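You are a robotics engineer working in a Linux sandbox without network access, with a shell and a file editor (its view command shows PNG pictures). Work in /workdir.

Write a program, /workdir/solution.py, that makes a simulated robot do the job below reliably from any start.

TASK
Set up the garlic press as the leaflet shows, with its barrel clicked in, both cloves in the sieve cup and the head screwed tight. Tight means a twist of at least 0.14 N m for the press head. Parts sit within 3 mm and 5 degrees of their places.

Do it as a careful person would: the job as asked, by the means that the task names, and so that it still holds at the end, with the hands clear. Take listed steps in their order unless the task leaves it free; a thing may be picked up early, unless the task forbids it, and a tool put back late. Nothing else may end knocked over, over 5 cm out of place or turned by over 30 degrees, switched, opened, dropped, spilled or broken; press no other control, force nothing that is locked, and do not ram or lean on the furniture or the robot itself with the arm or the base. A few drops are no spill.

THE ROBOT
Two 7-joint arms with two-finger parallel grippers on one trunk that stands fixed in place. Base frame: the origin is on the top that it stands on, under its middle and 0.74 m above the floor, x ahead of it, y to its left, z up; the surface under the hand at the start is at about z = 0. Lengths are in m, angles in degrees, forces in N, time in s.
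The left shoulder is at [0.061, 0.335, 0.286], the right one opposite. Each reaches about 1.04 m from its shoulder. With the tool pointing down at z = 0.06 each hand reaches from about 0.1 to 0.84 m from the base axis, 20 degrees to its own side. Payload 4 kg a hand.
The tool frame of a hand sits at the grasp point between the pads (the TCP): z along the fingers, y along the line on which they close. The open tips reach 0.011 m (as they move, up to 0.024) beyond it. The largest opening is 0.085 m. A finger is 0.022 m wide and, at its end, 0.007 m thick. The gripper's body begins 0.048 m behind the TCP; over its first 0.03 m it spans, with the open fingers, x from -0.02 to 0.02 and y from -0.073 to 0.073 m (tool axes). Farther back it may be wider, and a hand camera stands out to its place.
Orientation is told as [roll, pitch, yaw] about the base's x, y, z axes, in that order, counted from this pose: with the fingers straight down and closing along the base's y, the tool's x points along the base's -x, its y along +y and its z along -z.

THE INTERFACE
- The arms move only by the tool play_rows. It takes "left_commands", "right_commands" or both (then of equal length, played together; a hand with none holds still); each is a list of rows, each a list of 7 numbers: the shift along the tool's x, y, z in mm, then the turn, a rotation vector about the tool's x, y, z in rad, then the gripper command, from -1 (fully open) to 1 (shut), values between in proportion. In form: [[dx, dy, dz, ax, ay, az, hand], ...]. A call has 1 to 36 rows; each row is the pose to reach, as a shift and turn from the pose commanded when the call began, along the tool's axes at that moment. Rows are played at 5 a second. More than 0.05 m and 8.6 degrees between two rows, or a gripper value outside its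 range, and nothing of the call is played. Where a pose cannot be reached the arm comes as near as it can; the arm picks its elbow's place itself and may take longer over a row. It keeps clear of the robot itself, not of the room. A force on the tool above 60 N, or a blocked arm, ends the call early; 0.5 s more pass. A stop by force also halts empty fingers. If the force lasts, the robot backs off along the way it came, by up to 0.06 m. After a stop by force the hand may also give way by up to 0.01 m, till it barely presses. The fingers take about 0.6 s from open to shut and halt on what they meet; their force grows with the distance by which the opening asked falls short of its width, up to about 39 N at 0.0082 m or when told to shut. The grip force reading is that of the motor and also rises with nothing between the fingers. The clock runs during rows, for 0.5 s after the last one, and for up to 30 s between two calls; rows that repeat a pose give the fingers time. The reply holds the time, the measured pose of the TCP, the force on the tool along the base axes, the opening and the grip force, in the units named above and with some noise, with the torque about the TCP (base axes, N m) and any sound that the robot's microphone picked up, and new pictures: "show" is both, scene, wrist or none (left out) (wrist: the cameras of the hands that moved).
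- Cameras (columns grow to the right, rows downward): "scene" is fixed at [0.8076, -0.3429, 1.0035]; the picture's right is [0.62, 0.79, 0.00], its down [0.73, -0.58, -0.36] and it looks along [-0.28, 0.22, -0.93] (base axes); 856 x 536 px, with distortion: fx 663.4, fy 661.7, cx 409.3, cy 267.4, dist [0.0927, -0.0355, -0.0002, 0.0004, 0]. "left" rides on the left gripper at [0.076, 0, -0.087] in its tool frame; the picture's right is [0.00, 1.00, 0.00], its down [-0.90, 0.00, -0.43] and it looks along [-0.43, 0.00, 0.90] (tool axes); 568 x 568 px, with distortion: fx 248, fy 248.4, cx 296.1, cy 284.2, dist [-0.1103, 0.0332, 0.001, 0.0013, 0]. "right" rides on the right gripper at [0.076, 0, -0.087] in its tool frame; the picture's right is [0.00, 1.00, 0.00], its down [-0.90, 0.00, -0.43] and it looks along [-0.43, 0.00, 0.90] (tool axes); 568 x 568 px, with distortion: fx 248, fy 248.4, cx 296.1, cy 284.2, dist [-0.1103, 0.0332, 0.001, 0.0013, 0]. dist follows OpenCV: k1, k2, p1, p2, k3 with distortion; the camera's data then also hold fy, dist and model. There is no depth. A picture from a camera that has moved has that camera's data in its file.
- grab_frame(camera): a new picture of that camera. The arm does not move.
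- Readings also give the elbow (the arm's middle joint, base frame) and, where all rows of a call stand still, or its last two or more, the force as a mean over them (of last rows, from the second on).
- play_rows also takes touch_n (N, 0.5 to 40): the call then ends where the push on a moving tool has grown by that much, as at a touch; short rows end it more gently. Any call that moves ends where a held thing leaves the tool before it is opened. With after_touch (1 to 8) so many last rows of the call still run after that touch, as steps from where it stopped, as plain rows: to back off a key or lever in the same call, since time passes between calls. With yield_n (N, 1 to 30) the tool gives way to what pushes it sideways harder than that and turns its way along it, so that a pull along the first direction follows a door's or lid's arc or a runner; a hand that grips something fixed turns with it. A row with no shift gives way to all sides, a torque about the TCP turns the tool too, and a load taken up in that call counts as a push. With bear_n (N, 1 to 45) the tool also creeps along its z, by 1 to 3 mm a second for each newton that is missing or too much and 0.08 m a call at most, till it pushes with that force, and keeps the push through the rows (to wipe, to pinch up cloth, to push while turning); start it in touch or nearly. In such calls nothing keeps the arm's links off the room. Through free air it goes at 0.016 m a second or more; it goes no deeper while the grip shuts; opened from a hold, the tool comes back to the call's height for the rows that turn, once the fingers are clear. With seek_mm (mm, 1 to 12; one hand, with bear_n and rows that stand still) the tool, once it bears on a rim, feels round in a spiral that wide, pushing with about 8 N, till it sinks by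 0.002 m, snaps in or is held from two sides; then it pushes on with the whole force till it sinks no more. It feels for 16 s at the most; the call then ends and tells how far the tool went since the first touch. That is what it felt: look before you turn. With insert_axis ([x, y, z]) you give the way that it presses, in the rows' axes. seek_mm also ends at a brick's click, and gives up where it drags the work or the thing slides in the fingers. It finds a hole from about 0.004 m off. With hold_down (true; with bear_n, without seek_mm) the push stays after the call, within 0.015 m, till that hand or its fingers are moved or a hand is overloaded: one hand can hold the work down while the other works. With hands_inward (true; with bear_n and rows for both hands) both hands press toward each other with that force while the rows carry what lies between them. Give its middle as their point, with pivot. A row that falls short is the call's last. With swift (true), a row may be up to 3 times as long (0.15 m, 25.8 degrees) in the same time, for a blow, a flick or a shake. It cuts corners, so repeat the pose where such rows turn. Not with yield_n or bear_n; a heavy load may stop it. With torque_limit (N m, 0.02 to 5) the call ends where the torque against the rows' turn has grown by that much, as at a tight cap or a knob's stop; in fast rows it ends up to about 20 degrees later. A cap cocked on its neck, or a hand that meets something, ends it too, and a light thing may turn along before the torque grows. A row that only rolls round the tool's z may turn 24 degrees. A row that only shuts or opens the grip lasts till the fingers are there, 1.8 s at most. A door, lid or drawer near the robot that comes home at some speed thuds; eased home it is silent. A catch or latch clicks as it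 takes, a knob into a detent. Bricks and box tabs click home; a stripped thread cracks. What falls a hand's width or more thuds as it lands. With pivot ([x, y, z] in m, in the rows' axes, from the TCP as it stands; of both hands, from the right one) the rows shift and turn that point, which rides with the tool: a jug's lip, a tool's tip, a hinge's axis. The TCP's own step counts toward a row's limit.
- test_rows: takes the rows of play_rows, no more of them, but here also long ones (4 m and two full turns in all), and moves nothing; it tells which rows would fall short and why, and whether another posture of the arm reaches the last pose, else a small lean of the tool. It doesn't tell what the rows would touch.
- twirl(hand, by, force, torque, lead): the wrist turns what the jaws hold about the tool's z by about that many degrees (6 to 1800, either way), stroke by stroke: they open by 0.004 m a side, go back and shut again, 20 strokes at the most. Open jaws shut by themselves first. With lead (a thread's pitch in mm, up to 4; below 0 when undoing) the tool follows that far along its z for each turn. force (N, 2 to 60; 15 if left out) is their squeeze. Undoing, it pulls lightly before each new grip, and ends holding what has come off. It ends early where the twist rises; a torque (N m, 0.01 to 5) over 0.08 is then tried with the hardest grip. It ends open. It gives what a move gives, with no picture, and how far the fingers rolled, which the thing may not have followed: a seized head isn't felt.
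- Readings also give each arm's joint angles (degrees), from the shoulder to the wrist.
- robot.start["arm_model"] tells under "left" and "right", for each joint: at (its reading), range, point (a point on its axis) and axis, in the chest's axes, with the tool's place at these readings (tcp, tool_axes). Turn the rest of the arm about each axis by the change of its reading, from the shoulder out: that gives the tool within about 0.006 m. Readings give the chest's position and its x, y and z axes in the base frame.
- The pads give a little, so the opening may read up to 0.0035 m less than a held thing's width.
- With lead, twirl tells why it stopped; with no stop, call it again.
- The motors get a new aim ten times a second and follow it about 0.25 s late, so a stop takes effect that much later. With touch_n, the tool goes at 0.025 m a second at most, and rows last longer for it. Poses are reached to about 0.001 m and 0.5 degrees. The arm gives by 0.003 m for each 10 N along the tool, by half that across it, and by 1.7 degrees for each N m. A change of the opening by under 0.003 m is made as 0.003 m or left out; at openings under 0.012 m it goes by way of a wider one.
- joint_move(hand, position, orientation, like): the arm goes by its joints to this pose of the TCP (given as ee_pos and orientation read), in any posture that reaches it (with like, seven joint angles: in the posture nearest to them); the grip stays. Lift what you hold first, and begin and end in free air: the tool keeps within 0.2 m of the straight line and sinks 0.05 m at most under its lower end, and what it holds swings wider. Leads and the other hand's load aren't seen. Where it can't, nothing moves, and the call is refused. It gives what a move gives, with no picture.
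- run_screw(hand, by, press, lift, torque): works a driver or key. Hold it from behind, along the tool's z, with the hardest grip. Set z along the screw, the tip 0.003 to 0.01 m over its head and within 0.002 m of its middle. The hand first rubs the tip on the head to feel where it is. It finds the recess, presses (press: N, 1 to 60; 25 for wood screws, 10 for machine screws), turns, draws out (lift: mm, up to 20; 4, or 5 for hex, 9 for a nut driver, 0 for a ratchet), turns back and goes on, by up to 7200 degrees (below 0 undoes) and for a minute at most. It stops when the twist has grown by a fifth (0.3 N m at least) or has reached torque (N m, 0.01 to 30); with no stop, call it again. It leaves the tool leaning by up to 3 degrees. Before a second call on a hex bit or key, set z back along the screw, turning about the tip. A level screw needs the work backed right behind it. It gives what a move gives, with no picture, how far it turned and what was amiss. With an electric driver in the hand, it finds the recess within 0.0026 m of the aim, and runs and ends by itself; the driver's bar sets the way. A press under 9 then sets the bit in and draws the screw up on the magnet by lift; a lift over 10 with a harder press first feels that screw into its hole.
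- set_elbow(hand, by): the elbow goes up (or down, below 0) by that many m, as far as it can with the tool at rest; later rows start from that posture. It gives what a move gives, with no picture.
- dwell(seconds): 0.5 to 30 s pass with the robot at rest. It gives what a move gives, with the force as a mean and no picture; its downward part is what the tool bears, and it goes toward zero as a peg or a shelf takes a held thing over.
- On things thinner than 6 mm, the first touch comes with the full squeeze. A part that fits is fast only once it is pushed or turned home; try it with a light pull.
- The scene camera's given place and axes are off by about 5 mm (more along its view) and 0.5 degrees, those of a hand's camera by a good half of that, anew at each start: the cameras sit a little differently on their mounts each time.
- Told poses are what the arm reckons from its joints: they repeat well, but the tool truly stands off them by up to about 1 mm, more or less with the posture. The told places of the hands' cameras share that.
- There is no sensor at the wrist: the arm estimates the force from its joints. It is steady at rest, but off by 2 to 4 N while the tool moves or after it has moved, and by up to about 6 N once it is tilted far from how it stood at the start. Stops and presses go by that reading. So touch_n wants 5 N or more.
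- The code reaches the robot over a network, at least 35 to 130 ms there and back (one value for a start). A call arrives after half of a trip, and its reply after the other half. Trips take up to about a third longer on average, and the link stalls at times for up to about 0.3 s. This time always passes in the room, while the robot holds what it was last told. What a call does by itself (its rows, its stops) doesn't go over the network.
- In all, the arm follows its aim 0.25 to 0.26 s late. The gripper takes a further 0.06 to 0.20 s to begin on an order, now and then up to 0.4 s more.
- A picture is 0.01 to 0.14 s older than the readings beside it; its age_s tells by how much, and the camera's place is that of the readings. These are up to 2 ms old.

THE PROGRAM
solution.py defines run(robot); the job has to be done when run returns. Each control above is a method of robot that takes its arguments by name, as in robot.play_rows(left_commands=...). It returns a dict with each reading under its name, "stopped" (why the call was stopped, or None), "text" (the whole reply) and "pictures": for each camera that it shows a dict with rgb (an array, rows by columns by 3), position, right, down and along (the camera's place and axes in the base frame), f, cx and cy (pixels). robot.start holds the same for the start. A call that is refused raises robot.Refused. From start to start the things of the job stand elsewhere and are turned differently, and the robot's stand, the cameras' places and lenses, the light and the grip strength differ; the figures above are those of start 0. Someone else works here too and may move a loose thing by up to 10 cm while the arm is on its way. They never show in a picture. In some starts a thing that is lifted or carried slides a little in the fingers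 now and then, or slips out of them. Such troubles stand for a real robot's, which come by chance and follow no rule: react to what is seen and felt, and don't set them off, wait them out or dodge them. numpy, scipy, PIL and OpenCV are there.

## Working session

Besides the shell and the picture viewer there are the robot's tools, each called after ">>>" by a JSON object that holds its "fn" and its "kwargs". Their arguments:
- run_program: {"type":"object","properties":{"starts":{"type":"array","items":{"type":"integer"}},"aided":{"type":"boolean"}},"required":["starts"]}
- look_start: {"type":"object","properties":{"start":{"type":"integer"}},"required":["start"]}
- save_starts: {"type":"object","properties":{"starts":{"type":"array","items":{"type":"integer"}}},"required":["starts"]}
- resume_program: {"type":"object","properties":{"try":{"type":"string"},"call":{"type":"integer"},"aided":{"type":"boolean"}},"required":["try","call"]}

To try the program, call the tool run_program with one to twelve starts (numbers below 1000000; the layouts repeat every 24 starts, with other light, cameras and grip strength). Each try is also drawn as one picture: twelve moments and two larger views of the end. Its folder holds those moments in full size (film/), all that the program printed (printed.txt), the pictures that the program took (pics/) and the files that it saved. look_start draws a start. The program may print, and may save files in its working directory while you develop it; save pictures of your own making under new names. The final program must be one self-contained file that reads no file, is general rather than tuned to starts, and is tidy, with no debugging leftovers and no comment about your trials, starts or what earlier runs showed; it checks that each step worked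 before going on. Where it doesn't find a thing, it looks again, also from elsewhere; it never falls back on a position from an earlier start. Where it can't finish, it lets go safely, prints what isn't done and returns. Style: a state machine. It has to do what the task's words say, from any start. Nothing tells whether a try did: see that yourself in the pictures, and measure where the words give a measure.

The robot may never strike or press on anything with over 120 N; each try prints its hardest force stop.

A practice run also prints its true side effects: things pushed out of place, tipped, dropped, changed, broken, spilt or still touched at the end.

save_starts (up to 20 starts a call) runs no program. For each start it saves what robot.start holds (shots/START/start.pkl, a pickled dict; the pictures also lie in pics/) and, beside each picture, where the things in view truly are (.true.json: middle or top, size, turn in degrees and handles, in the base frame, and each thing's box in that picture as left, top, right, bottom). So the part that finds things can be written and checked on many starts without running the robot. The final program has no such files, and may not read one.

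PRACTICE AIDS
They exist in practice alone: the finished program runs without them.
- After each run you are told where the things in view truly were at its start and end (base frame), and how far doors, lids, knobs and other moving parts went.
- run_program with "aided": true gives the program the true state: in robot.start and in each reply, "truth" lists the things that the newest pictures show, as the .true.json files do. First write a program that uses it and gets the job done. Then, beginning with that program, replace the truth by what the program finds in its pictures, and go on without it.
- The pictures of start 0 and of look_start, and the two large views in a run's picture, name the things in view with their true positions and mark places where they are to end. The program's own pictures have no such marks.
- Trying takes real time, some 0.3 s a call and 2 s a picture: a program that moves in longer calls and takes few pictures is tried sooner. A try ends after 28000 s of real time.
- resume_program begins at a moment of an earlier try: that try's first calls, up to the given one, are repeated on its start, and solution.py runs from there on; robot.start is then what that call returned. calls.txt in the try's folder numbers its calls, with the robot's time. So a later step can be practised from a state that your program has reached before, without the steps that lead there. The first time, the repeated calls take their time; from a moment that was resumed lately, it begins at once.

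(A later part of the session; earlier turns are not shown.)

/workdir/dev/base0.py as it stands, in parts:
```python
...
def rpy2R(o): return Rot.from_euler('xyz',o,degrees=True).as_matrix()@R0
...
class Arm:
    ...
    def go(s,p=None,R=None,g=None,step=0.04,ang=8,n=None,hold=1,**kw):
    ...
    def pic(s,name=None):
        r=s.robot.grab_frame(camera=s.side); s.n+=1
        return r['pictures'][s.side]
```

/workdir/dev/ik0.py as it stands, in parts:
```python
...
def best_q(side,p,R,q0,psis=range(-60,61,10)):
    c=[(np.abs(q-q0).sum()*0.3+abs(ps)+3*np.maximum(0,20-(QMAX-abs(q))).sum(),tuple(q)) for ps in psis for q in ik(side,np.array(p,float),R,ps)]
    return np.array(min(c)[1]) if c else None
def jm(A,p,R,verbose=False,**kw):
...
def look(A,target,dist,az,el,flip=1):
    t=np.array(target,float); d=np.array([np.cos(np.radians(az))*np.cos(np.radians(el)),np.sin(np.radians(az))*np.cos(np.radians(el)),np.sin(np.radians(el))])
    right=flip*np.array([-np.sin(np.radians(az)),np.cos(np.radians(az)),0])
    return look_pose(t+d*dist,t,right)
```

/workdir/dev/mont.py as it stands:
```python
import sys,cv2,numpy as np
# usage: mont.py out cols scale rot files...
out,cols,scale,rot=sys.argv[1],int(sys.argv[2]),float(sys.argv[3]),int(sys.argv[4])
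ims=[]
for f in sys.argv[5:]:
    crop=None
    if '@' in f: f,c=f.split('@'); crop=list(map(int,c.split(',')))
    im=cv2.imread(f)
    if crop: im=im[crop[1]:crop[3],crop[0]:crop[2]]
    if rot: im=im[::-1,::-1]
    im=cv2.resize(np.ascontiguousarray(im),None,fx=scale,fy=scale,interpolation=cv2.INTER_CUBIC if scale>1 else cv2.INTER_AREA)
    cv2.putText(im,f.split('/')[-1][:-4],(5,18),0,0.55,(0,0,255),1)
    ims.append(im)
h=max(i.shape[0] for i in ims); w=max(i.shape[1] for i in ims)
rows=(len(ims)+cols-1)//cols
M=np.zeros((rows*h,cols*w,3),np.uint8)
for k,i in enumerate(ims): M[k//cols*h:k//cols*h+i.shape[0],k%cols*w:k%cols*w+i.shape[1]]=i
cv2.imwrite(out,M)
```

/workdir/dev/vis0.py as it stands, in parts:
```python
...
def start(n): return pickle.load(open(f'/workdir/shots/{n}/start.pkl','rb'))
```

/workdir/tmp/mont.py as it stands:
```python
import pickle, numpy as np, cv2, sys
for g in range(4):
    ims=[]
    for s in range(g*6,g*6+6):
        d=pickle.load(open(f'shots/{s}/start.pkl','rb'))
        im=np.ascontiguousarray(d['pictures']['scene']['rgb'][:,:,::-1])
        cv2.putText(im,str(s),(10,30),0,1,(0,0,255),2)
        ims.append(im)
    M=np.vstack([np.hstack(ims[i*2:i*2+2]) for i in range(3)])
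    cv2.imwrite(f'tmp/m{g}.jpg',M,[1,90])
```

View /workdir/runs/004_start0/film.png

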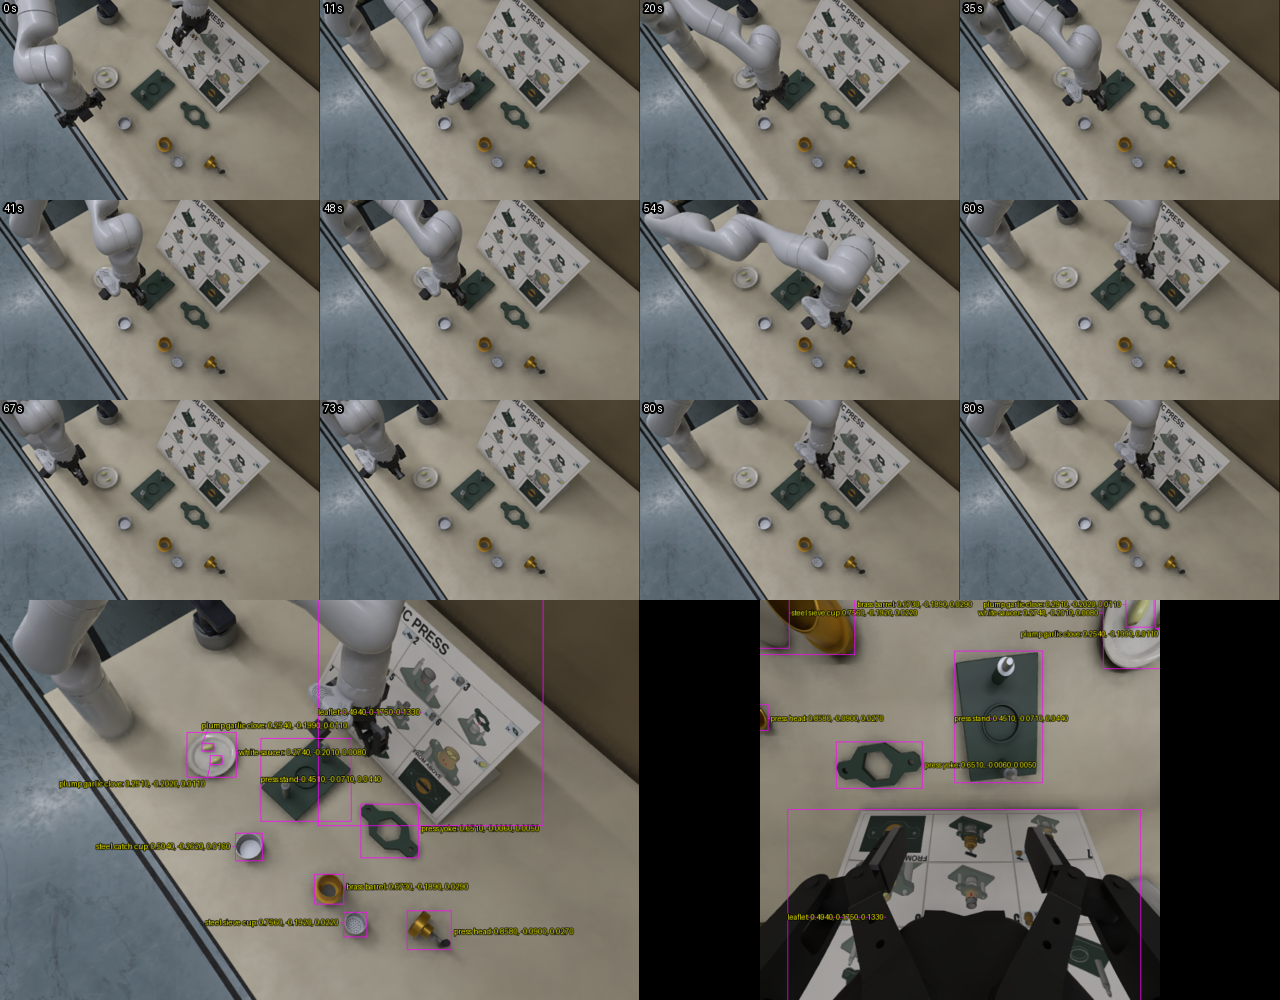

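```bash
cd /workdir
cat > dev/ex3.py <<'E'
def run(robot):
    A=Arm(robot,'right'); L=Arm(robot,'left')
    L.go([0.42,0.1,0.32],rpy2R([0,0,0]))
    t=[0.42,0.1,0.42]
    p,R=look(A,t,0.30,-90,5,-1); jm(A,p,R); A.pic()
    L.go(R=rpy2R([0,0,-90])); A.pic()
    L.go(g=0,hold=3); A.pic()
    L.go(g=1,hold=3); A.pic()
    L.go(g=-1,hold=3)
    L.go(R=rpy2R([0,0,-180])); L.go(R=rpy2R([0,0,-270])); A.pic()
    # head of start 1
    h=[0.598,-0.246,0.027]
    jm(A,[0.55,-0.25,0.25],rpy2R([0,0,90]))
    for az,el,dist in [(12,89,0.17),(12,50,0.17),(102,50,0.18),(192,55,0.18),(192,35,0.18),(282,50,0.17),(282,35,0.19)]:
        p,R=look(A,h,dist,az,el,-1)
        if p[2]<0.085: print('low',p); p,R=look(A,h,dist+0.03,az,el,-1)
        if jm(A,p+[0,0,0.1],R):
            A.go(p); A.pic(); A.go(p+[0,0,0.1])
E
cat dev/base0.py dev/ik0.py dev/ex3.py > solution.py
python3 - <<'E'
exec(open('/workdir/dev/base0.py').read());exec(open('/workdir/dev/ik0.py').read())
for fl in (1,-1):
  for az,el,dist in [(12,89,0.17),(12,50,0.17),(102,50,0.18),(192,55,0.18),(192,35,0.18),(282,50,0.17),(282,35,0.19)]:
    p,R=look(None,[0.598,-0.246,0.027],dist,az,el,fl); print(fl,az,el,p.round(3),R[:,2].round(2),best_q('right',p+[0,0,0.1],R,np.zeros(7)) is not None)
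  p,R=look(None,[0.42,0.1,0.42],0.3,-90,5,fl); print(p,R[:,2],best_q('right',p,R,np.zeros(7)))
E
```

```text
1 12 89 [ 0.629 -0.239  0.085] [-0.44 -0.09 -0.89] False
1 12 50 [ 0.658 -0.233  0.052] [-0.89 -0.19 -0.41] False
1 102 50 [ 0.584 -0.18   0.06 ] [ 0.19 -0.89 -0.41] True
1 192 55 [ 0.535 -0.259  0.066] [ 0.85  0.18 -0.49] False
1 192 35 [ 0.526 -0.261  0.041] [ 0.96  0.21 -0.16] False
1 282 50 [ 0.611 -0.306  0.052] [-0.19  0.89 -0.41] True
1 282 35 [ 0.615 -0.326  0.047] [-0.21  0.96 -0.16] True
[ 0.42       -0.09068733  0.40560023] [1.11022302e-16 9.36112188e-01 3.51701538e-01] [ -18.68014635   42.71044227  -14.82665743  122.87995606   94.18846755
 -102.23031859  -16.96159543]
-1 12 89 [ 0.569 -0.252  0.086] [ 0.41  0.09 -0.91] True
-1 12 50 [ 0.612 -0.243  0.092] [-0.24 -0.05 -0.97] True
-1 102 50 [ 0.594 -0.226  0.1  ] [ 0.05 -0.24 -0.97] True
-1 192 55 [ 0.584 -0.249  0.101] [ 0.16  0.03 -0.99] True
-1 192 35 [ 0.56  -0.254  0.092] [ 0.48  0.1  -0.87] True
-1 282 50 [ 0.601 -0.26   0.092] [-0.05  0.24 -0.97] True
-1 282 35 [ 0.608 -0.292  0.098] [-0.1   0.48 -0.87] True
[ 0.42       -0.08528987  0.46729351] [-1.11022302e-16  8.60818209e-01 -5.08912577e-01] [-3.45156669e+00  7.68108411e+00  2.84217094e-14  9.67300460e+01
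 -5.95169897e+01  8.56147418e+01 -7.58400420e+01]
```

>>> {"fn": "run_program", "kwargs": {"starts": [1]}}

```text
start 1: the program ran to its end; ended at 82 s after 42 calls; force stops 0; side effects: none; picture: runs/005_start1/film.png
truly, at the start (base frame, m): press stand middle [0.452, -0.216, 0.044], turned -95.0 degrees; steel catch cup middle [0.501, -0.063, 0.016], turned 105.0 degrees; press yoke middle [0.706, -0.064, 0.005], turned 47.0 degrees; steel sieve cup middle [0.85, -0.231, 0.022], turned -141.0 degrees; plump garlic clove middle [0.252, -0.045, 0.011], turned 6.0 degrees; plump garlic clove middle [0.289, -0.036, 0.011], turned 22.0 degrees; brass barrel middle [0.72, -0.248, 0.029], turned -80.0 degrees; press head middle [0.598, -0.246, 0.027], turned 102.0 degrees; leaflet middle [0.571, 0.219, 0.133], turned 5.0 degrees; white saucer middle [0.272, -0.041, 0.008], turned 13.0 degrees
truly, at the end (base frame, m): press stand middle [0.452, -0.216, 0.044], turned -95.0 degrees; steel catch cup middle [0.501, -0.063, 0.016], turned 105.0 degrees; press yoke middle [0.706, -0.064, 0.005], turned 47.0 degrees; steel sieve cup middle [0.85, -0.231, 0.022], turned -141.0 degrees; plump garlic clove middle [0.252, -0.045, 0.011], turned 6.0 degrees; plump garlic clove middle [0.289, -0.036, 0.011], turned 22.0 degrees; brass barrel middle [0.72, -0.248, 0.029], turned -80.0 degrees; press head middle [0.637, -0.271, 0.017], turned 98.0 degrees; leaflet middle [0.571, 0.219, 0.133], turned 5.0 degrees; white saucer middle [0.272, -0.041, 0.008], turned 13.0 degrees
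dq [ 1. -1.  1.  1.  0. -0.  1.] q [ 46.  47.  55.  75. 156. -72. -74.] dt 5.0 None
go [ 0.5937 -0.226   0.0995] [ -0.  -14.4 -78. ] err [-0.3 -0.1 -0. ] 0.1 F [-1.3, 0.6, -1.3] M [-0.06, -0.18, -0.05] w 0.0851 0.0 q [46.5, 53.3, 52.6, 83.1, 150.6, -60.3, -71.3] None
go [ 0.5937 -0.226   0.1995] [ -0.  -14.4 -78. ] err [ 0.4 -0.1  0.5] 0.1 F [0.3, 0.8, -0.4] M [0.0, 0.09, -0.12] w 0.0851 0.1 q [47.6, 46.7, 57.3, 75.9, 155.2, -72.9, -72.4] None
jm [ 0.584 -0.249  0.201] [ 0. -9. 12.] err [-0.1 -0.1  0.2] 0.3 dq [-0. -1. -1.  1.  1. -0. -1.] q [ 31.  32.  35.  89. 156. -56.  23.] dt 5.6 None
go [ 0.5843 -0.2489  0.101 ] [ 0.  -9.4 12. ] err [-0.7 -0.2 -0.2] 0.1 F [-0.3, 1.1, -1.3] M [-0.18, 0.1, -0.17] w 0.0851 0.0 q [27.6, 39.0, 30.0, 97.7, 150.0, -41.3, 28.8] None
go [ 0.5843 -0.2489  0.201 ] [ 0.  -9.4 12. ] err [-0.2 -0.2  0.4] 0.2 F [0.6, 0.0, 0.3] M [0.11, 0.09, -0.19] w 0.0851 0.1 q [31.2, 31.4, 35.7, 90.4, 156.4, -55.7, 22.9] None
jm [ 0.56  -0.254  0.192] [ -0. -29.  12.] err [-0.5 -0.6 -0.4] 0.2 dq [-1. -1. -1.  1.  1.  0. -1.] q [ 28.  20.  27. 117. 140. -20.  42.] dt 2.6 None
go [ 0.5603 -0.254   0.0918] [ -0.  -29.4  12. ] err [-0.4  0.1 -0.4] 0.2 F [-0.1, 2.5, -2.8] M [-0.35, -0.3, -0.23] w 0.0851 0.1 q [-3.9, 32.6, -14.9, 122.7, 126.1, 6.6, 60.3] None
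go [ 0.5603 -0.254   0.1918] [ -0.  -29.4  12. ] err [0.5 0.1 0.6] 0.2 F [-1.0, 2.5, -1.6] M [-0.43, -0.11, -0.2] w 0.0851 0.0 q [26.8, 19.2, 25.2, 117.3, 142.6, -19.3, 39.7] None
jm [ 0.601 -0.26   0.192] [ -0. -14. 102.] err [-0.  -0.4 -0.4] 0.3 dq [-0. -1. -0.  1.  0.  1. -0.] q [  7.  40.  15.  73. 156. -74. 114.] dt 4.4 None
go [ 0.6009 -0.2597  0.0919] [ -0.  -14.4 102. ] err [ 0.2 -0.5 -0.4] 0.2 F [-1.4, 1.0, -1.6] M [-0.25, -0.12, -0.02] w 0.0851 0.1 q [6.3, 46.3, 12.5, 80.5, 153.4, -60.4, 119.5] None
go [ 0.6009 -0.2597  0.1919] [ -0.  -14.4 102. ] err [-0.1  0.1  0.5] 0.3 F [0.9, 0.0, -1.7] M [-0.07, 0.31, -0.01] w 0.0851 0.0 q [7.3, 39.3, 14.4, 73.7, 156.1, -73.4, 114.5] None
jm [ 0.608 -0.292  0.198] [  0. -29. 102.] err [-0.2  0.6  0.3] 0.2 dq [ 0. -0. -0. -0.  0. -0.  0.] q [-11.  45.   0.  67. 153. -82. 120.] dt 1.6 None
go [ 0.6077 -0.2917  0.0975] [  0.  -29.4 102. ] err [-0.6 -0.  -0.2] 0.2 F [-2.7, -0.8, -0.2] M [-0.03, -0.18, -0.2] w 0.0851 0.0 q [-10.9, 51.8, -0.2, 72.8, 151.6, -70.2, 126.3] None
go [ 0.6077 -0.2917  0.1975] [  0.  -29.4 102. ] err [ 0.1 -0.1  0.3] 0.1 F [-0.3, 1.3, -2.4] M [-0.36, 0.2, -0.05] w 0.0851 0.0 q [-10.5, 45.0, 0.7, 66.6, 152.3, -81.9, 120.5] None
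```

```bash
cd /workdir/runs/005_start1/pics; F=($(ls *_right.png | tail -n +2)); echo ${F[@]}; python3 /workdir/dev/mont.py /workdir/tmp/a.jpg 2 1.7 1 ${F[0]}@100,60,500,400 ${F[1]}@100,60,500,400 ${F[2]}@100,60,500,400 ${F[3]}@100,60,500,400; python3 /workdir/dev/mont.py /workdir/tmp/b.jpg 4 2 0 $(for f in ${F[@]:5}; do echo $f@190,180,410,400; done)
```

```text
004_right.png 006_right.png 009_right.png 011_right.png 016_right.png 021_right.png 026_right.png 031_right.png 036_right.png 041_right.png 046_right.png 051_right.png
```

View /workdir/tmp/a.jpg

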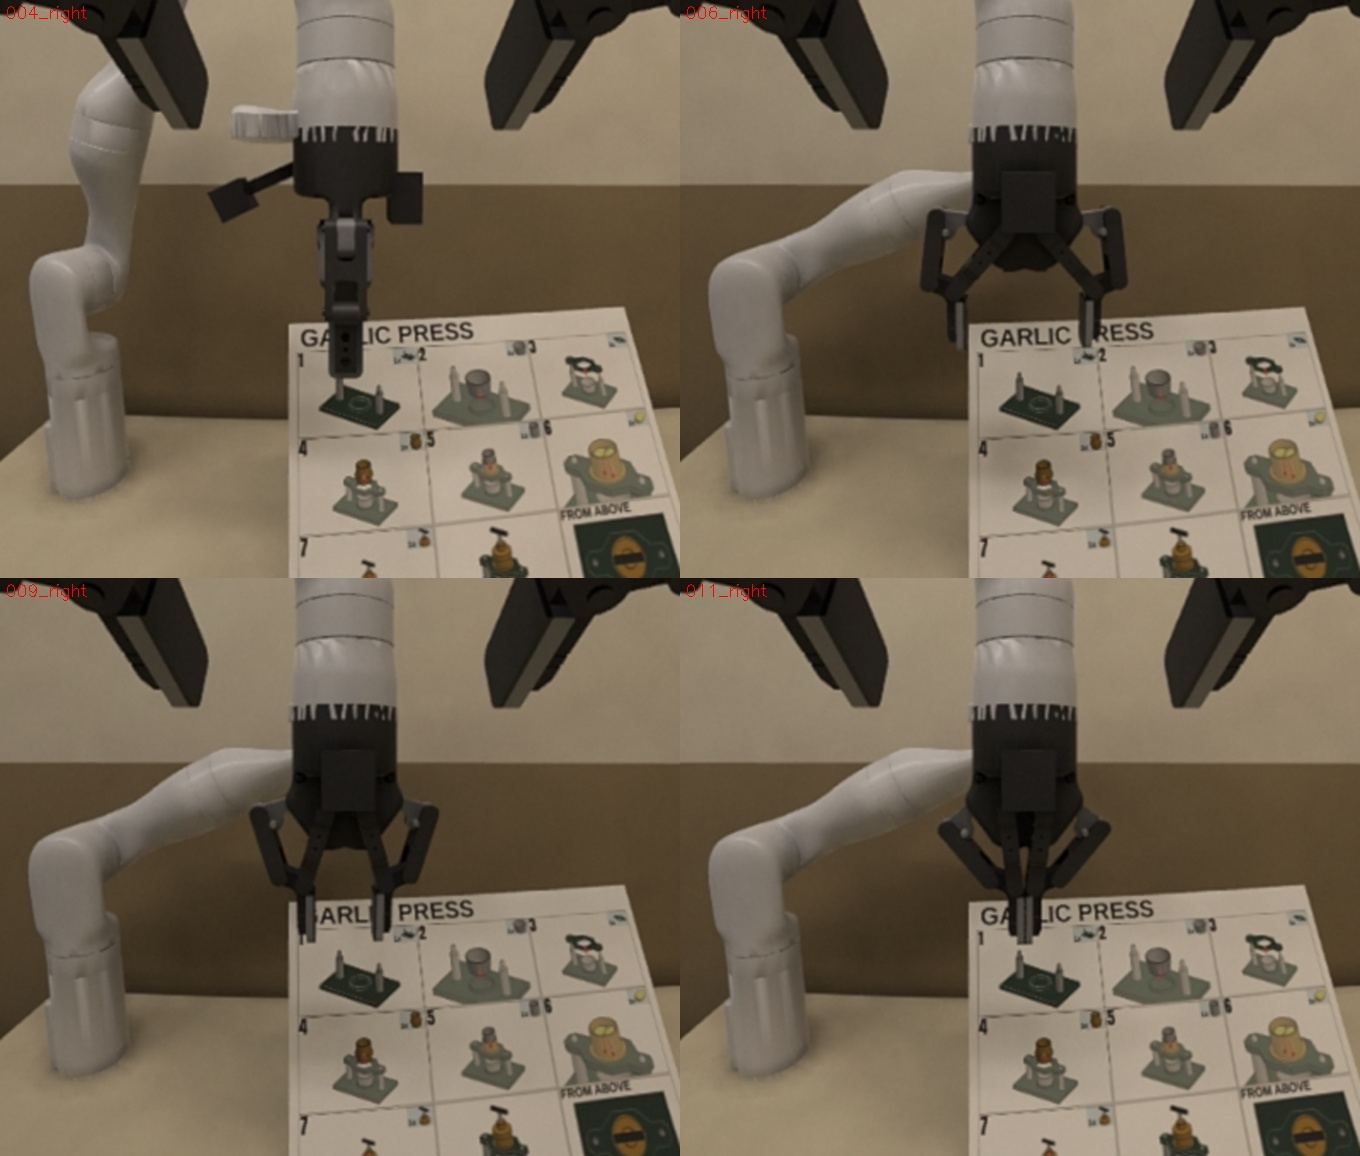

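View /workdir/tmp/b.jpg

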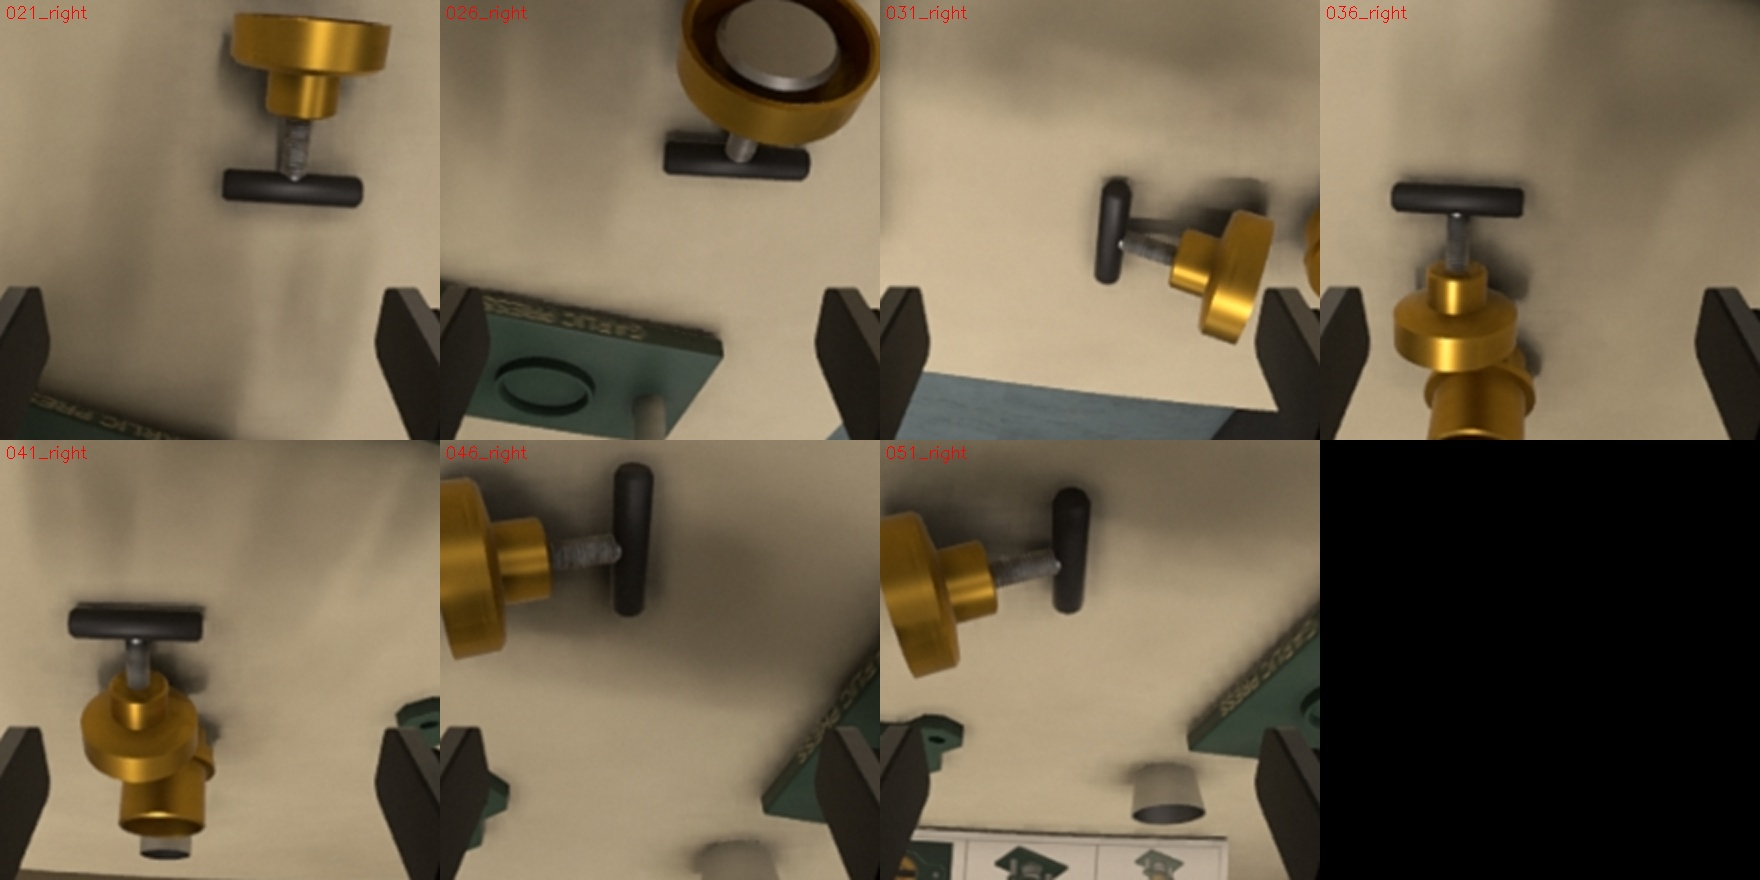

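```bash
cd /workdir
cat > dev/ex4.py <<'E'
def where(A,name,k=0):
    r=A.robot.grab_frame(camera='scene')
    for t in r['truth']:
        if name in t['name']: return np.array(t['centre'])
    for t in A.robot.start['truth']:
        if name in t['name']: return np.array(t['centre'])
def shoot(A,h,views):
    for az,el,dist in views:
        p,R=look(A,h,dist,az,el,-1)
        up=np.array([0,0,max(0.02,0.17-p[2])])
        if jm(A,p+up,R,psis=[-20,-10,0,10,20]):
            A.go(p); r=A.robot.grab_frame(camera=A.side); A.go(p+up)
def run(robot):
    A=Arm(robot,'right'); L=Arm(robot,'left')
    st=[t for t in robot.start['truth'] if 'stand' in t['name']][0]['centre']
    L.go(L.p+[0,0,0.08])
    if st[0]>0.65:
        L.go([0.42,0.2,0.38])
        shoot(A,where(A,'barrel'),[(180,89,0.17),(180,55,0.17),(270,55,0.17),(270,30,0.2),(225,25,0.22),(320,40,0.19),(0,60,0.17)])
        shoot(A,where(A,'yoke'),[(180,89,0.19),(200,60,0.19),(270,60,0.19),(0,65,0.19)])
        shoot(A,where(A,'catch'),[(180,89,0.17),(200,55,0.16),(270,50,0.16),(240,28,0.2),(90,60,0.17)])
        shoot(A,where(A,'saucer'),[(270,89,0.15),(270,55,0.14),(0,50,0.14),(300,30,0.18),(90,60,0.15)])
    elif st[0]>0.4:
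        L.go([0.42,0.2,0.38])
        shoot(A,where(A,'sieve'),[(180,89,0.17),(200,60,0.17),(270,55,0.16),(270,30,0.2),(320,40,0.18),(0,60,0.17)])
        shoot(A,where(A,'stand'),[(180,89,0.22),(180,60,0.22),(270,60,0.22),(0,60,0.22),(90,65,0.22),(330,35,0.27),(240,40,0.25)])
    else:
        L.go([0.45,0.35,0.38])
        for az,el,dist,z in [(0,20,0.3,0.15),(-60,15,0.3,0.15),(-60,60,0.35,0.1),(0,0,0.4,0.45),(-50,0,0.4,0.45)]:
            p,R=look(A,[0,0,z],dist,az,el,-1); 
            if jm(A,p,R): A.pic()
E
cat dev/base0.py dev/ik0.py dev/ex4.py > solution.py
```

```text
(no output)
```

>>> {"fn": "run_program", "kwargs": {"starts": [14,23,9], "aided": true}}

```text
start 14: the program ran to its end; ended at 190 s after 90 calls; force stops 0; side effects: none; picture: runs/006_start14/film.png
truly, at the start (base frame, m): press stand middle [0.7, -0.09, 0.044], turned -76.0 degrees; steel catch cup middle [0.411, -0.194, 0.016], turned 95.0 degrees; press yoke middle [0.456, -0.083, 0.005], turned 167.0 degrees; steel sieve cup middle [0.825, -0.195, 0.022], turned 35.0 degrees; plump garlic clove middle [0.251, -0.101, 0.011], turned -6.0 degrees; plump garlic clove middle [0.289, -0.1, 0.011], turned 10.0 degrees; brass barrel middle [0.496, -0.257, 0.029], turned -1.0 degrees; press head middle [0.784, -0.278, 0.027], turned -145.0 degrees; leaflet middle [0.663, 0.204, 0.133], turned 12.0 degrees; white saucer middle [0.272, -0.101, 0.008], turned 2.0 degrees
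truly, at the end (base frame, m): press stand middle [0.7, -0.09, 0.044], turned -76.0 degrees; steel catch cup middle [0.411, -0.194, 0.016], turned 95.0 degrees; press yoke middle [0.456, -0.083, 0.005], turned 167.0 degrees; steel sieve cup middle [0.825, -0.195, 0.022], turned 35.0 degrees; plump garlic clove middle [0.251, -0.101, 0.011], turned -6.0 degrees; plump garlic clove middle [0.289, -0.1, 0.011], turned 10.0 degrees; brass barrel middle [0.496, -0.257, 0.029], turned -1.0 degrees; press head middle [0.784, -0.278, 0.027], turned -145.0 degrees; white saucer middle [0.272, -0.101, 0.008], turned 2.0 degrees; leaflet middle [0.663, 0.204, 0.133], turned 12.0 degrees
1 -0.4] 0.2 dq [ 1.  0.  1. -0. -1. -0.  1.] q [  61.   29.   -0.  102.   12.   72. -157.] dt 11.9 None
go [ 0.272  -0.0707  0.0472] [ 0.  24.6 90. ] err [-0.3 -0.4 -0.7] 0.1 F [0.1, 0.5, 2.5] M [0.14, 0.03, 0.2] w 0.0851 0.1 q [63.1, 41.9, 2.9, 107.4, 12.3, 53.1, -160.1] None
go [ 0.272  -0.0707  0.17  ] [ 0.  24.6 90. ] err [ 0.3 -0.1 -0.2] 0.2 F [-0.7, 0.2, -0.4] M [0.01, 0.01, 0.09] w 0.0851 0.1 q [62.3, 28.6, 1.8, 101.6, 11.4, 71.7, -156.4] None
jm [ 0.272 -0.092  0.17 ] [ 0. -9. 90.] err [0.  0.1 0.3] 0.3 dq [-2. -0. -3. -0.  1. -0. -1.] q [  41.    9.    0.  127.  -11.   38. -123.] dt 2.5 None
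go [ 0.272  -0.0921  0.0493] [ 0.  -9.4 90. ] err [-0.2 -0.3 -0.1] 0.2 F [-0.3, 0.2, 1.5] M [-0.06, 0.06, -0.13] w 0.0851 0.1 q [35.0, 28.5, -8.2, 136.2, -17.8, 9.7, -114.4] None
go [ 0.272  -0.0921  0.17  ] [ 0.  -9.4 90. ] err [-0.3 -0.1  0.2] 0.3 F [0.1, -0.6, -0.8] M [0.1, 0.18, -0.14] w 0.0851 0.1 q [41.6, 8.7, 0.2, 127.3, -11.2, 38.2, -122.7] None
jm [ 0.267 -0.101  0.17 ] [  0. -14. 180.] err [-0.5  0.1  0.1] 0.2 dq [-2. -0. -2.  0.  1. -0. -1.] q [ 39.  19.  -0. 114. -11.  59. -32.] dt 5.3 None
go [ 0.2667 -0.101   0.0499] [  0.  -14.4 180. ] err [-0.5 -0.3 -0.3] 0.1 F [-0.6, -0.2, 1.0] M [-0.15, 0.02, -0.03] w 0.0851 0.1 q [36.4, 33.9, -3.2, 121.8, -12.2, 36.2, -28.7] None
go [ 0.2667 -0.101   0.17  ] [  0.  -14.4 180. ] err [ 0.1 -0.1  0.1] 0.3 F [-2.4, -0.8, 0.5] M [0.04, -0.04, 0.1] w 0.0851 0.0 q [37.1, 18.6, -2.1, 114.5, -9.7, 58.3, -33.4] None
jm [ 0.294 -0.139  0.17 ] [ -0. -34. 120.] err [ 0.4  0.3 -0.1] 0.2 dq [ 0.  0.  0. -0.  0.  0.  0.] q [  7.  20.  -0. 125. -38.  57. -39.] dt 2.2 None
go [ 0.294  -0.1391  0.0692] [ -0.  -34.4 120. ] err [ 0.1 -0.4  0. ] 0.2 F [-1.1, -0.5, 1.1] M [0.03, -0.09, -0.17] w 0.0851 0.0 q [4.1, 35.6, -3.4, 129.7, -48.8, 40.7, -22.5] None
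go [ 0.294  -0.1391  0.17  ] [ -0.  -34.4 120. ] err [-0.4 -0.2 -0.3] 0.1 F [-1.9, 1.7, 1.7] M [-0.5, -0.2, -0.43] w 0.0851 0.0 q [7.2, 19.7, 0.5, 125.0, -38.3, 57.1, -39.2] None
jm [ 0.272 -0.108  0.17 ] [  0.  -4. -90.] err [-0.1 -0.1  0.3] 0.2 dq [-2. -0. -3.  0.  1. -0. -1.] q [ 49.  13.   0. 120.   4.  50.  38.] dt 4.7 None
go [ 0.272  -0.1085  0.057 ] [  0.   -4.4 -90. ] err [-0.4  0.3 -0.3] 0.1 F [-0.1, -2.0, 0.7] M [0.13, 0.0, 0.07] w 0.0851 0.1 q [49.1, 28.6, 0.3, 128.5, 6.1, 26.2, 35.5] None
go [ 0.272  -0.1085  0.17  ] [  0.   -4.4 -90. ] err [ 0.1 -0.3  0.2] 0.0 F [0.3, -0.1, -0.5] M [-0.09, 0.15, -0.07] w 0.0851 0.0 q [47.0, 13.3, -2.2, 120.3, 4.4, 49.9, 37.8] None

start 23: the program ran to its end; ended at 109 s after 56 calls; force stops 0; side effects: none; picture: runs/006_start23/film.png
truly, at the start (base frame, m): press stand middle [0.457, -0.178, 0.044], turned -123.0 degrees; steel catch cup middle [0.649, -0.107, 0.016], turned -137.0 degrees; press yoke middle [0.679, 0.012, 0.005], turned -4.0 degrees; steel sieve cup middle [0.591, -0.265, 0.022], turned -100.0 degrees; plump garlic clove middle [0.233, -0.071, 0.011], turned 29.0 degrees; plump garlic clove middle [0.264, -0.049, 0.011], turned 45.0 degrees; brass barrel middle [0.442, 0.01, 0.029], turned -71.0 degrees; press head middle [0.894, -0.242, 0.027], turned -159.0 degrees; leaflet middle [0.606, 0.21, 0.133], turned 2.0 degrees; white saucer middle [0.25, -0.06, 0.008], turned 36.0 degrees
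truly, at the end (base frame, m): press stand middle [0.457, -0.178, 0.044], turned -123.0 degrees; steel catch cup middle [0.649, -0.107, 0.016], turned -137.0 degrees; press yoke middle [0.679, 0.012, 0.005], turned -4.0 degrees; steel sieve cup middle [0.566, -0.203, 0.022], turned -100.0 degrees; plump garlic clove middle [0.233, -0.071, 0.011], turned 29.0 degrees; plump garlic clove middle [0.264, -0.049, 0.011], turned 45.0 degrees; brass barrel middle [0.442, 0.01, 0.029], turned -71.0 degrees; press head middle [0.894, -0.242, 0.027], turned -159.0 degrees; white saucer middle [0.25, -0.06, 0.008], turned 36.0 degrees; leaflet middle [0.606, 0.21, 0.133], turned 2.0 degrees
 90.] err [ 0.   0.3 -0. ] 0.4 dq [ 1. -0.  2.  0. -1. -0.  2.] q [  14.   23.    0.  105.   -5.   51. -101.] dt 13.6 None
go [ 0.457  -0.2055  0.1536] [ 0.  -4.4 90. ] err [-0.4 -0.3 -0.1] 0.4 F [2.1, 0.5, 1.5] M [-0.04, 0.26, 0.07] w 0.0851 0.0 q [15.4, 24.2, 2.1, 107.2, -7.2, 47.8, -98.4] None
go [ 0.457  -0.2055  0.1736] [ 0.  -4.4 90. ] err [ 0.   0.2 -0.1] 0.4 F [0.4, 0.3, -1.1] M [-0.12, 0.12, -0.16] w 0.0851 0.0 q [15.7, 22.4, 2.4, 105.5, -6.9, 51.2, -99.0] None
jm [ 0.485 -0.178  0.174] [  0.  -4. 180.] err [ 0.1  0.3 -0. ] 0.2 dq [-0. -0. -0.  0.  0. -0. -0.] q [ 19.  30.  -0.  93.  -2.  62. -18.] dt 5.0 None
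go [ 0.4845 -0.178   0.1536] [  0.   -4.4 180. ] err [ 0.1  0.4 -0.4] 0.2 F [0.1, -0.8, 1.7] M [0.14, -0.05, 0.02] w 0.0851 0.0 q [18.4, 31.2, -0.3, 94.7, -1.4, 58.2, -18.1] None
go [ 0.4845 -0.178   0.1736] [  0.   -4.4 180. ] err [-0.3  0.3  0.1] 0.3 F [0.6, -1.2, 0.4] M [0.18, -0.01, 0.0] w 0.0851 0.1 q [18.4, 29.6, -0.3, 93.1, -1.4, 61.4, -18.2] None
jm [ 0.457 -0.16   0.176] [  0.   1. -90.] err [ 0.  -0.6  0.3] 0.1 dq [-2.  0. -3. -0.  1.  0. -1.] q [ 23.  25.  -0. 101.  -1.  54.  68.] dt 5.0 None
go [ 0.457  -0.1601  0.1556] [  0.    0.6 -90. ] err [-0.4  0.4  0.2] 0.1 F [0.7, -0.8, 1.5] M [0.13, 0.05, -0.02] w 0.0851 0.0 q [20.7, 26.4, -2.8, 102.6, 0.9, 50.9, 66.2] None
go [ 0.457  -0.1601  0.1756] [  0.    0.6 -90. ] err [0.3 0.2 0.8] 0.1 F [0.3, -1.1, 0.7] M [0.2, 0.0, 0.01] w 0.0851 0.0 q [20.5, 24.7, -3.0, 100.8, 0.8, 54.3, 66.3] None
jm [ 0.554 -0.234  0.18 ] [ -0. -29. 150.] err [ 0.2 -0.6 -0.2] 0.3 dq [-0. -0.  0.  0. -0. -0.  0.] q [  2.  51.  -0.  57. -15.  97. -30.] dt 5.6 None
go [ 0.5542 -0.2341  0.1604] [ -0.  -29.4 150. ] err [-0.   0.1 -0.3] 0.2 F [0.4, -1.4, 2.4] M [0.09, -0.2, 0.09] w 0.0851 0.1 q [1.8, 52.1, 0.2, 59.2, -15.2, 94.0, -29.3] None
go [ 0.5542 -0.2341  0.1804] [ -0.  -29.4 150. ] err [0.1 0.  0.8] 0.1 F [0.9, -1.4, 1.5] M [0.09, -0.07, 0.19] w 0.0851 0.1 q [1.7, 51.0, 0.2, 57.5, -15.2, 96.8, -30.1] None
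jm [ 0.414 -0.253  0.177] [ -0. -24.  60.] err [-0.2 -0.2  0.3] 0.1 dq [ 3. -0.  3.  0. -1.  1.  1.] q [ -7.  12.  -0. 127. -39.  37. -82.] dt 3.8 None
go [ 0.4138 -0.2528  0.1569] [ -0.  -24.4  60. ] err [-0.6 -0.4 -0.2] 0.1 F [1.3, -1.2, 0.9] M [0.3, 0.19, 0.09] w 0.0851 0.0 q [-7.4, 14.7, -0.6, 129.3, -42.8, 33.6, -77.6] None
go [ 0.4138 -0.2528  0.1769] [ -0.  -24.4  60. ] err [-0.6 -0.   0.1] 0.1 F [1.3, -1.4, -0.6] M [0.11, 0.03, 0.0] w 0.0851 0.1 q [-6.1, 11.8, 0.7, 127.5, -38.9, 37.2, -82.5] None

start 9: the program ran to its end; ended at 22 s after 8 calls; force stops 0; side effects: none; picture: runs/006_start9/film.png
truly, at the start (base frame, m): press stand middle [0.226, 0.09, 0.044], turned -93.0 degrees; steel catch cup middle [0.103, 0.041, 0.016], turned 174.0 degrees; press yoke middle [0.364, -0.171, 0.005], turned -98.0 degrees; steel sieve cup middle [0.362, 0.17, 0.022], turned 178.0 degrees; plump garlic clove middle [0.196, 0.291, 0.011], turned -97.0 degrees; plump garlic clove middle [0.196, 0.253, 0.011], turned -81.0 degrees; brass barrel middle [0.142, -0.075, 0.029], turned 176.0 degrees; press head middle [0.245, -0.279, 0.027], turned 42.0 degrees; leaflet middle [0.556, 0.125, 0.133], turned -81.0 degrees; white saucer middle [0.196, 0.271, 0.008], turned -89.0 degrees
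truly, at the end (base frame, m): press stand middle [0.226, 0.09, 0.044], turned -93.0 degrees; steel catch cup middle [0.103, 0.041, 0.016], turned 174.0 degrees; press yoke middle [0.364, -0.171, 0.005], turned -98.0 degrees; steel sieve cup middle [0.362, 0.17, 0.022], turned 178.0 degrees; plump garlic clove middle [0.196, 0.291, 0.011], turned -97.0 degrees; plump garlic clove middle [0.196, 0.253, 0.011], turned -81.0 degrees; brass barrel middle [0.142, -0.075, 0.029], turned 176.0 degrees; press head middle [0.245, -0.279, 0.027], turned 42.0 degrees; leaflet middle [0.556, 0.125, 0.133], turned -81.0 degrees
go [0.4507 0.3043 0.3626] [-0.1 -0.2  0. ] err [-0.2 -0.2  0.1] 0.0 F [0.5, -0.2, -1.2] M [0.05, 0.09, -0.08] w 0.0853 0.1 q [-46.4, 30.1, -83.5, 82.9, 30.0, 92.7, 145.7] None
go [0.45 0.35 0.38] [-0.1 -0.2  0. ] err [-0.4  0.2 -0.4] 0.1 F [-0.2, -1.9, -1.2] M [0.43, -0.11, -0.09] w 0.0853 0.0 q [-53.0, 30.5, -85.5, 80.1, 30.5, 96.0, 152.0] None
jm [0.167 0.    0.244] [  0. -44. 180.] err [ 0.4 -0.3 -0.1] 0.2 dq [-0. -0.  0.  0.  0. -0.  0.] q [ 46.  30.  -0.  97. -30.  88. -35.] dt 12.0 None
no ik [ 0.08713123 -0.15091572  0.22875027]
jm [ 0.046 -0.08   0.322] [ -0.  -4. 120.] err [ 0.2 -0.4  0.2] 0.2 dq [-3.  0. -2. -0. -0.  0.  1.] q [  90.  -11.   -0.  113.   -2.   74. -150.] dt 6.5 None
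no ik [0.28870669 0.         0.48096447]
jm [ 0.186 -0.221  0.481] [  0. -64. 130.] err [ 0.4 -0.4 -0.5] 0.2 dq [ 0. -5. -3.  1.  3. -2. -4.] q [ 98. -40.  71. 104. -27.  98. -87.] dt 3.9 None
```

```bash
cd /workdir/runs/006_start14/pics; F=($(ls *_right.png | tail -n +2)); echo ${F[@]}; G=($(ls ../../006_start23/pics/*_right.png | tail -n +2)); echo ${G[@]##*/}; python3 /workdir/dev/mont.py /workdir/tmp/a.jpg 5 2.2 1 $(for f in ${F[@]:0:7} ${F[@]:11:10} ${G[@]:0:3}; do echo $f@216,204,376,364; done); cd ../../006_start9/pics; python3 /workdir/dev/mont.py /workdir/tmp/b.jpg 3 0.9 1 $(ls *_right.png | tail -n +2)
```

```text
007_right.png 012_right.png 017_right.png 022_right.png 027_right.png 032_right.png 037_right.png 043_right.png 048_right.png 053_right.png 058_right.png 064_right.png 069_right.png 074_right.png 079_right.png 084_right.png 090_right.png 094_right.png 099_right.png 104_right.png 108_right.png
007_right.png 012_right.png 017_right.png 022_right.png 026_right.png 031_right.png 038_right.png 043_right.png 048_right.png 053_right.png 058_right.png 063_right.png 068_right.png
```

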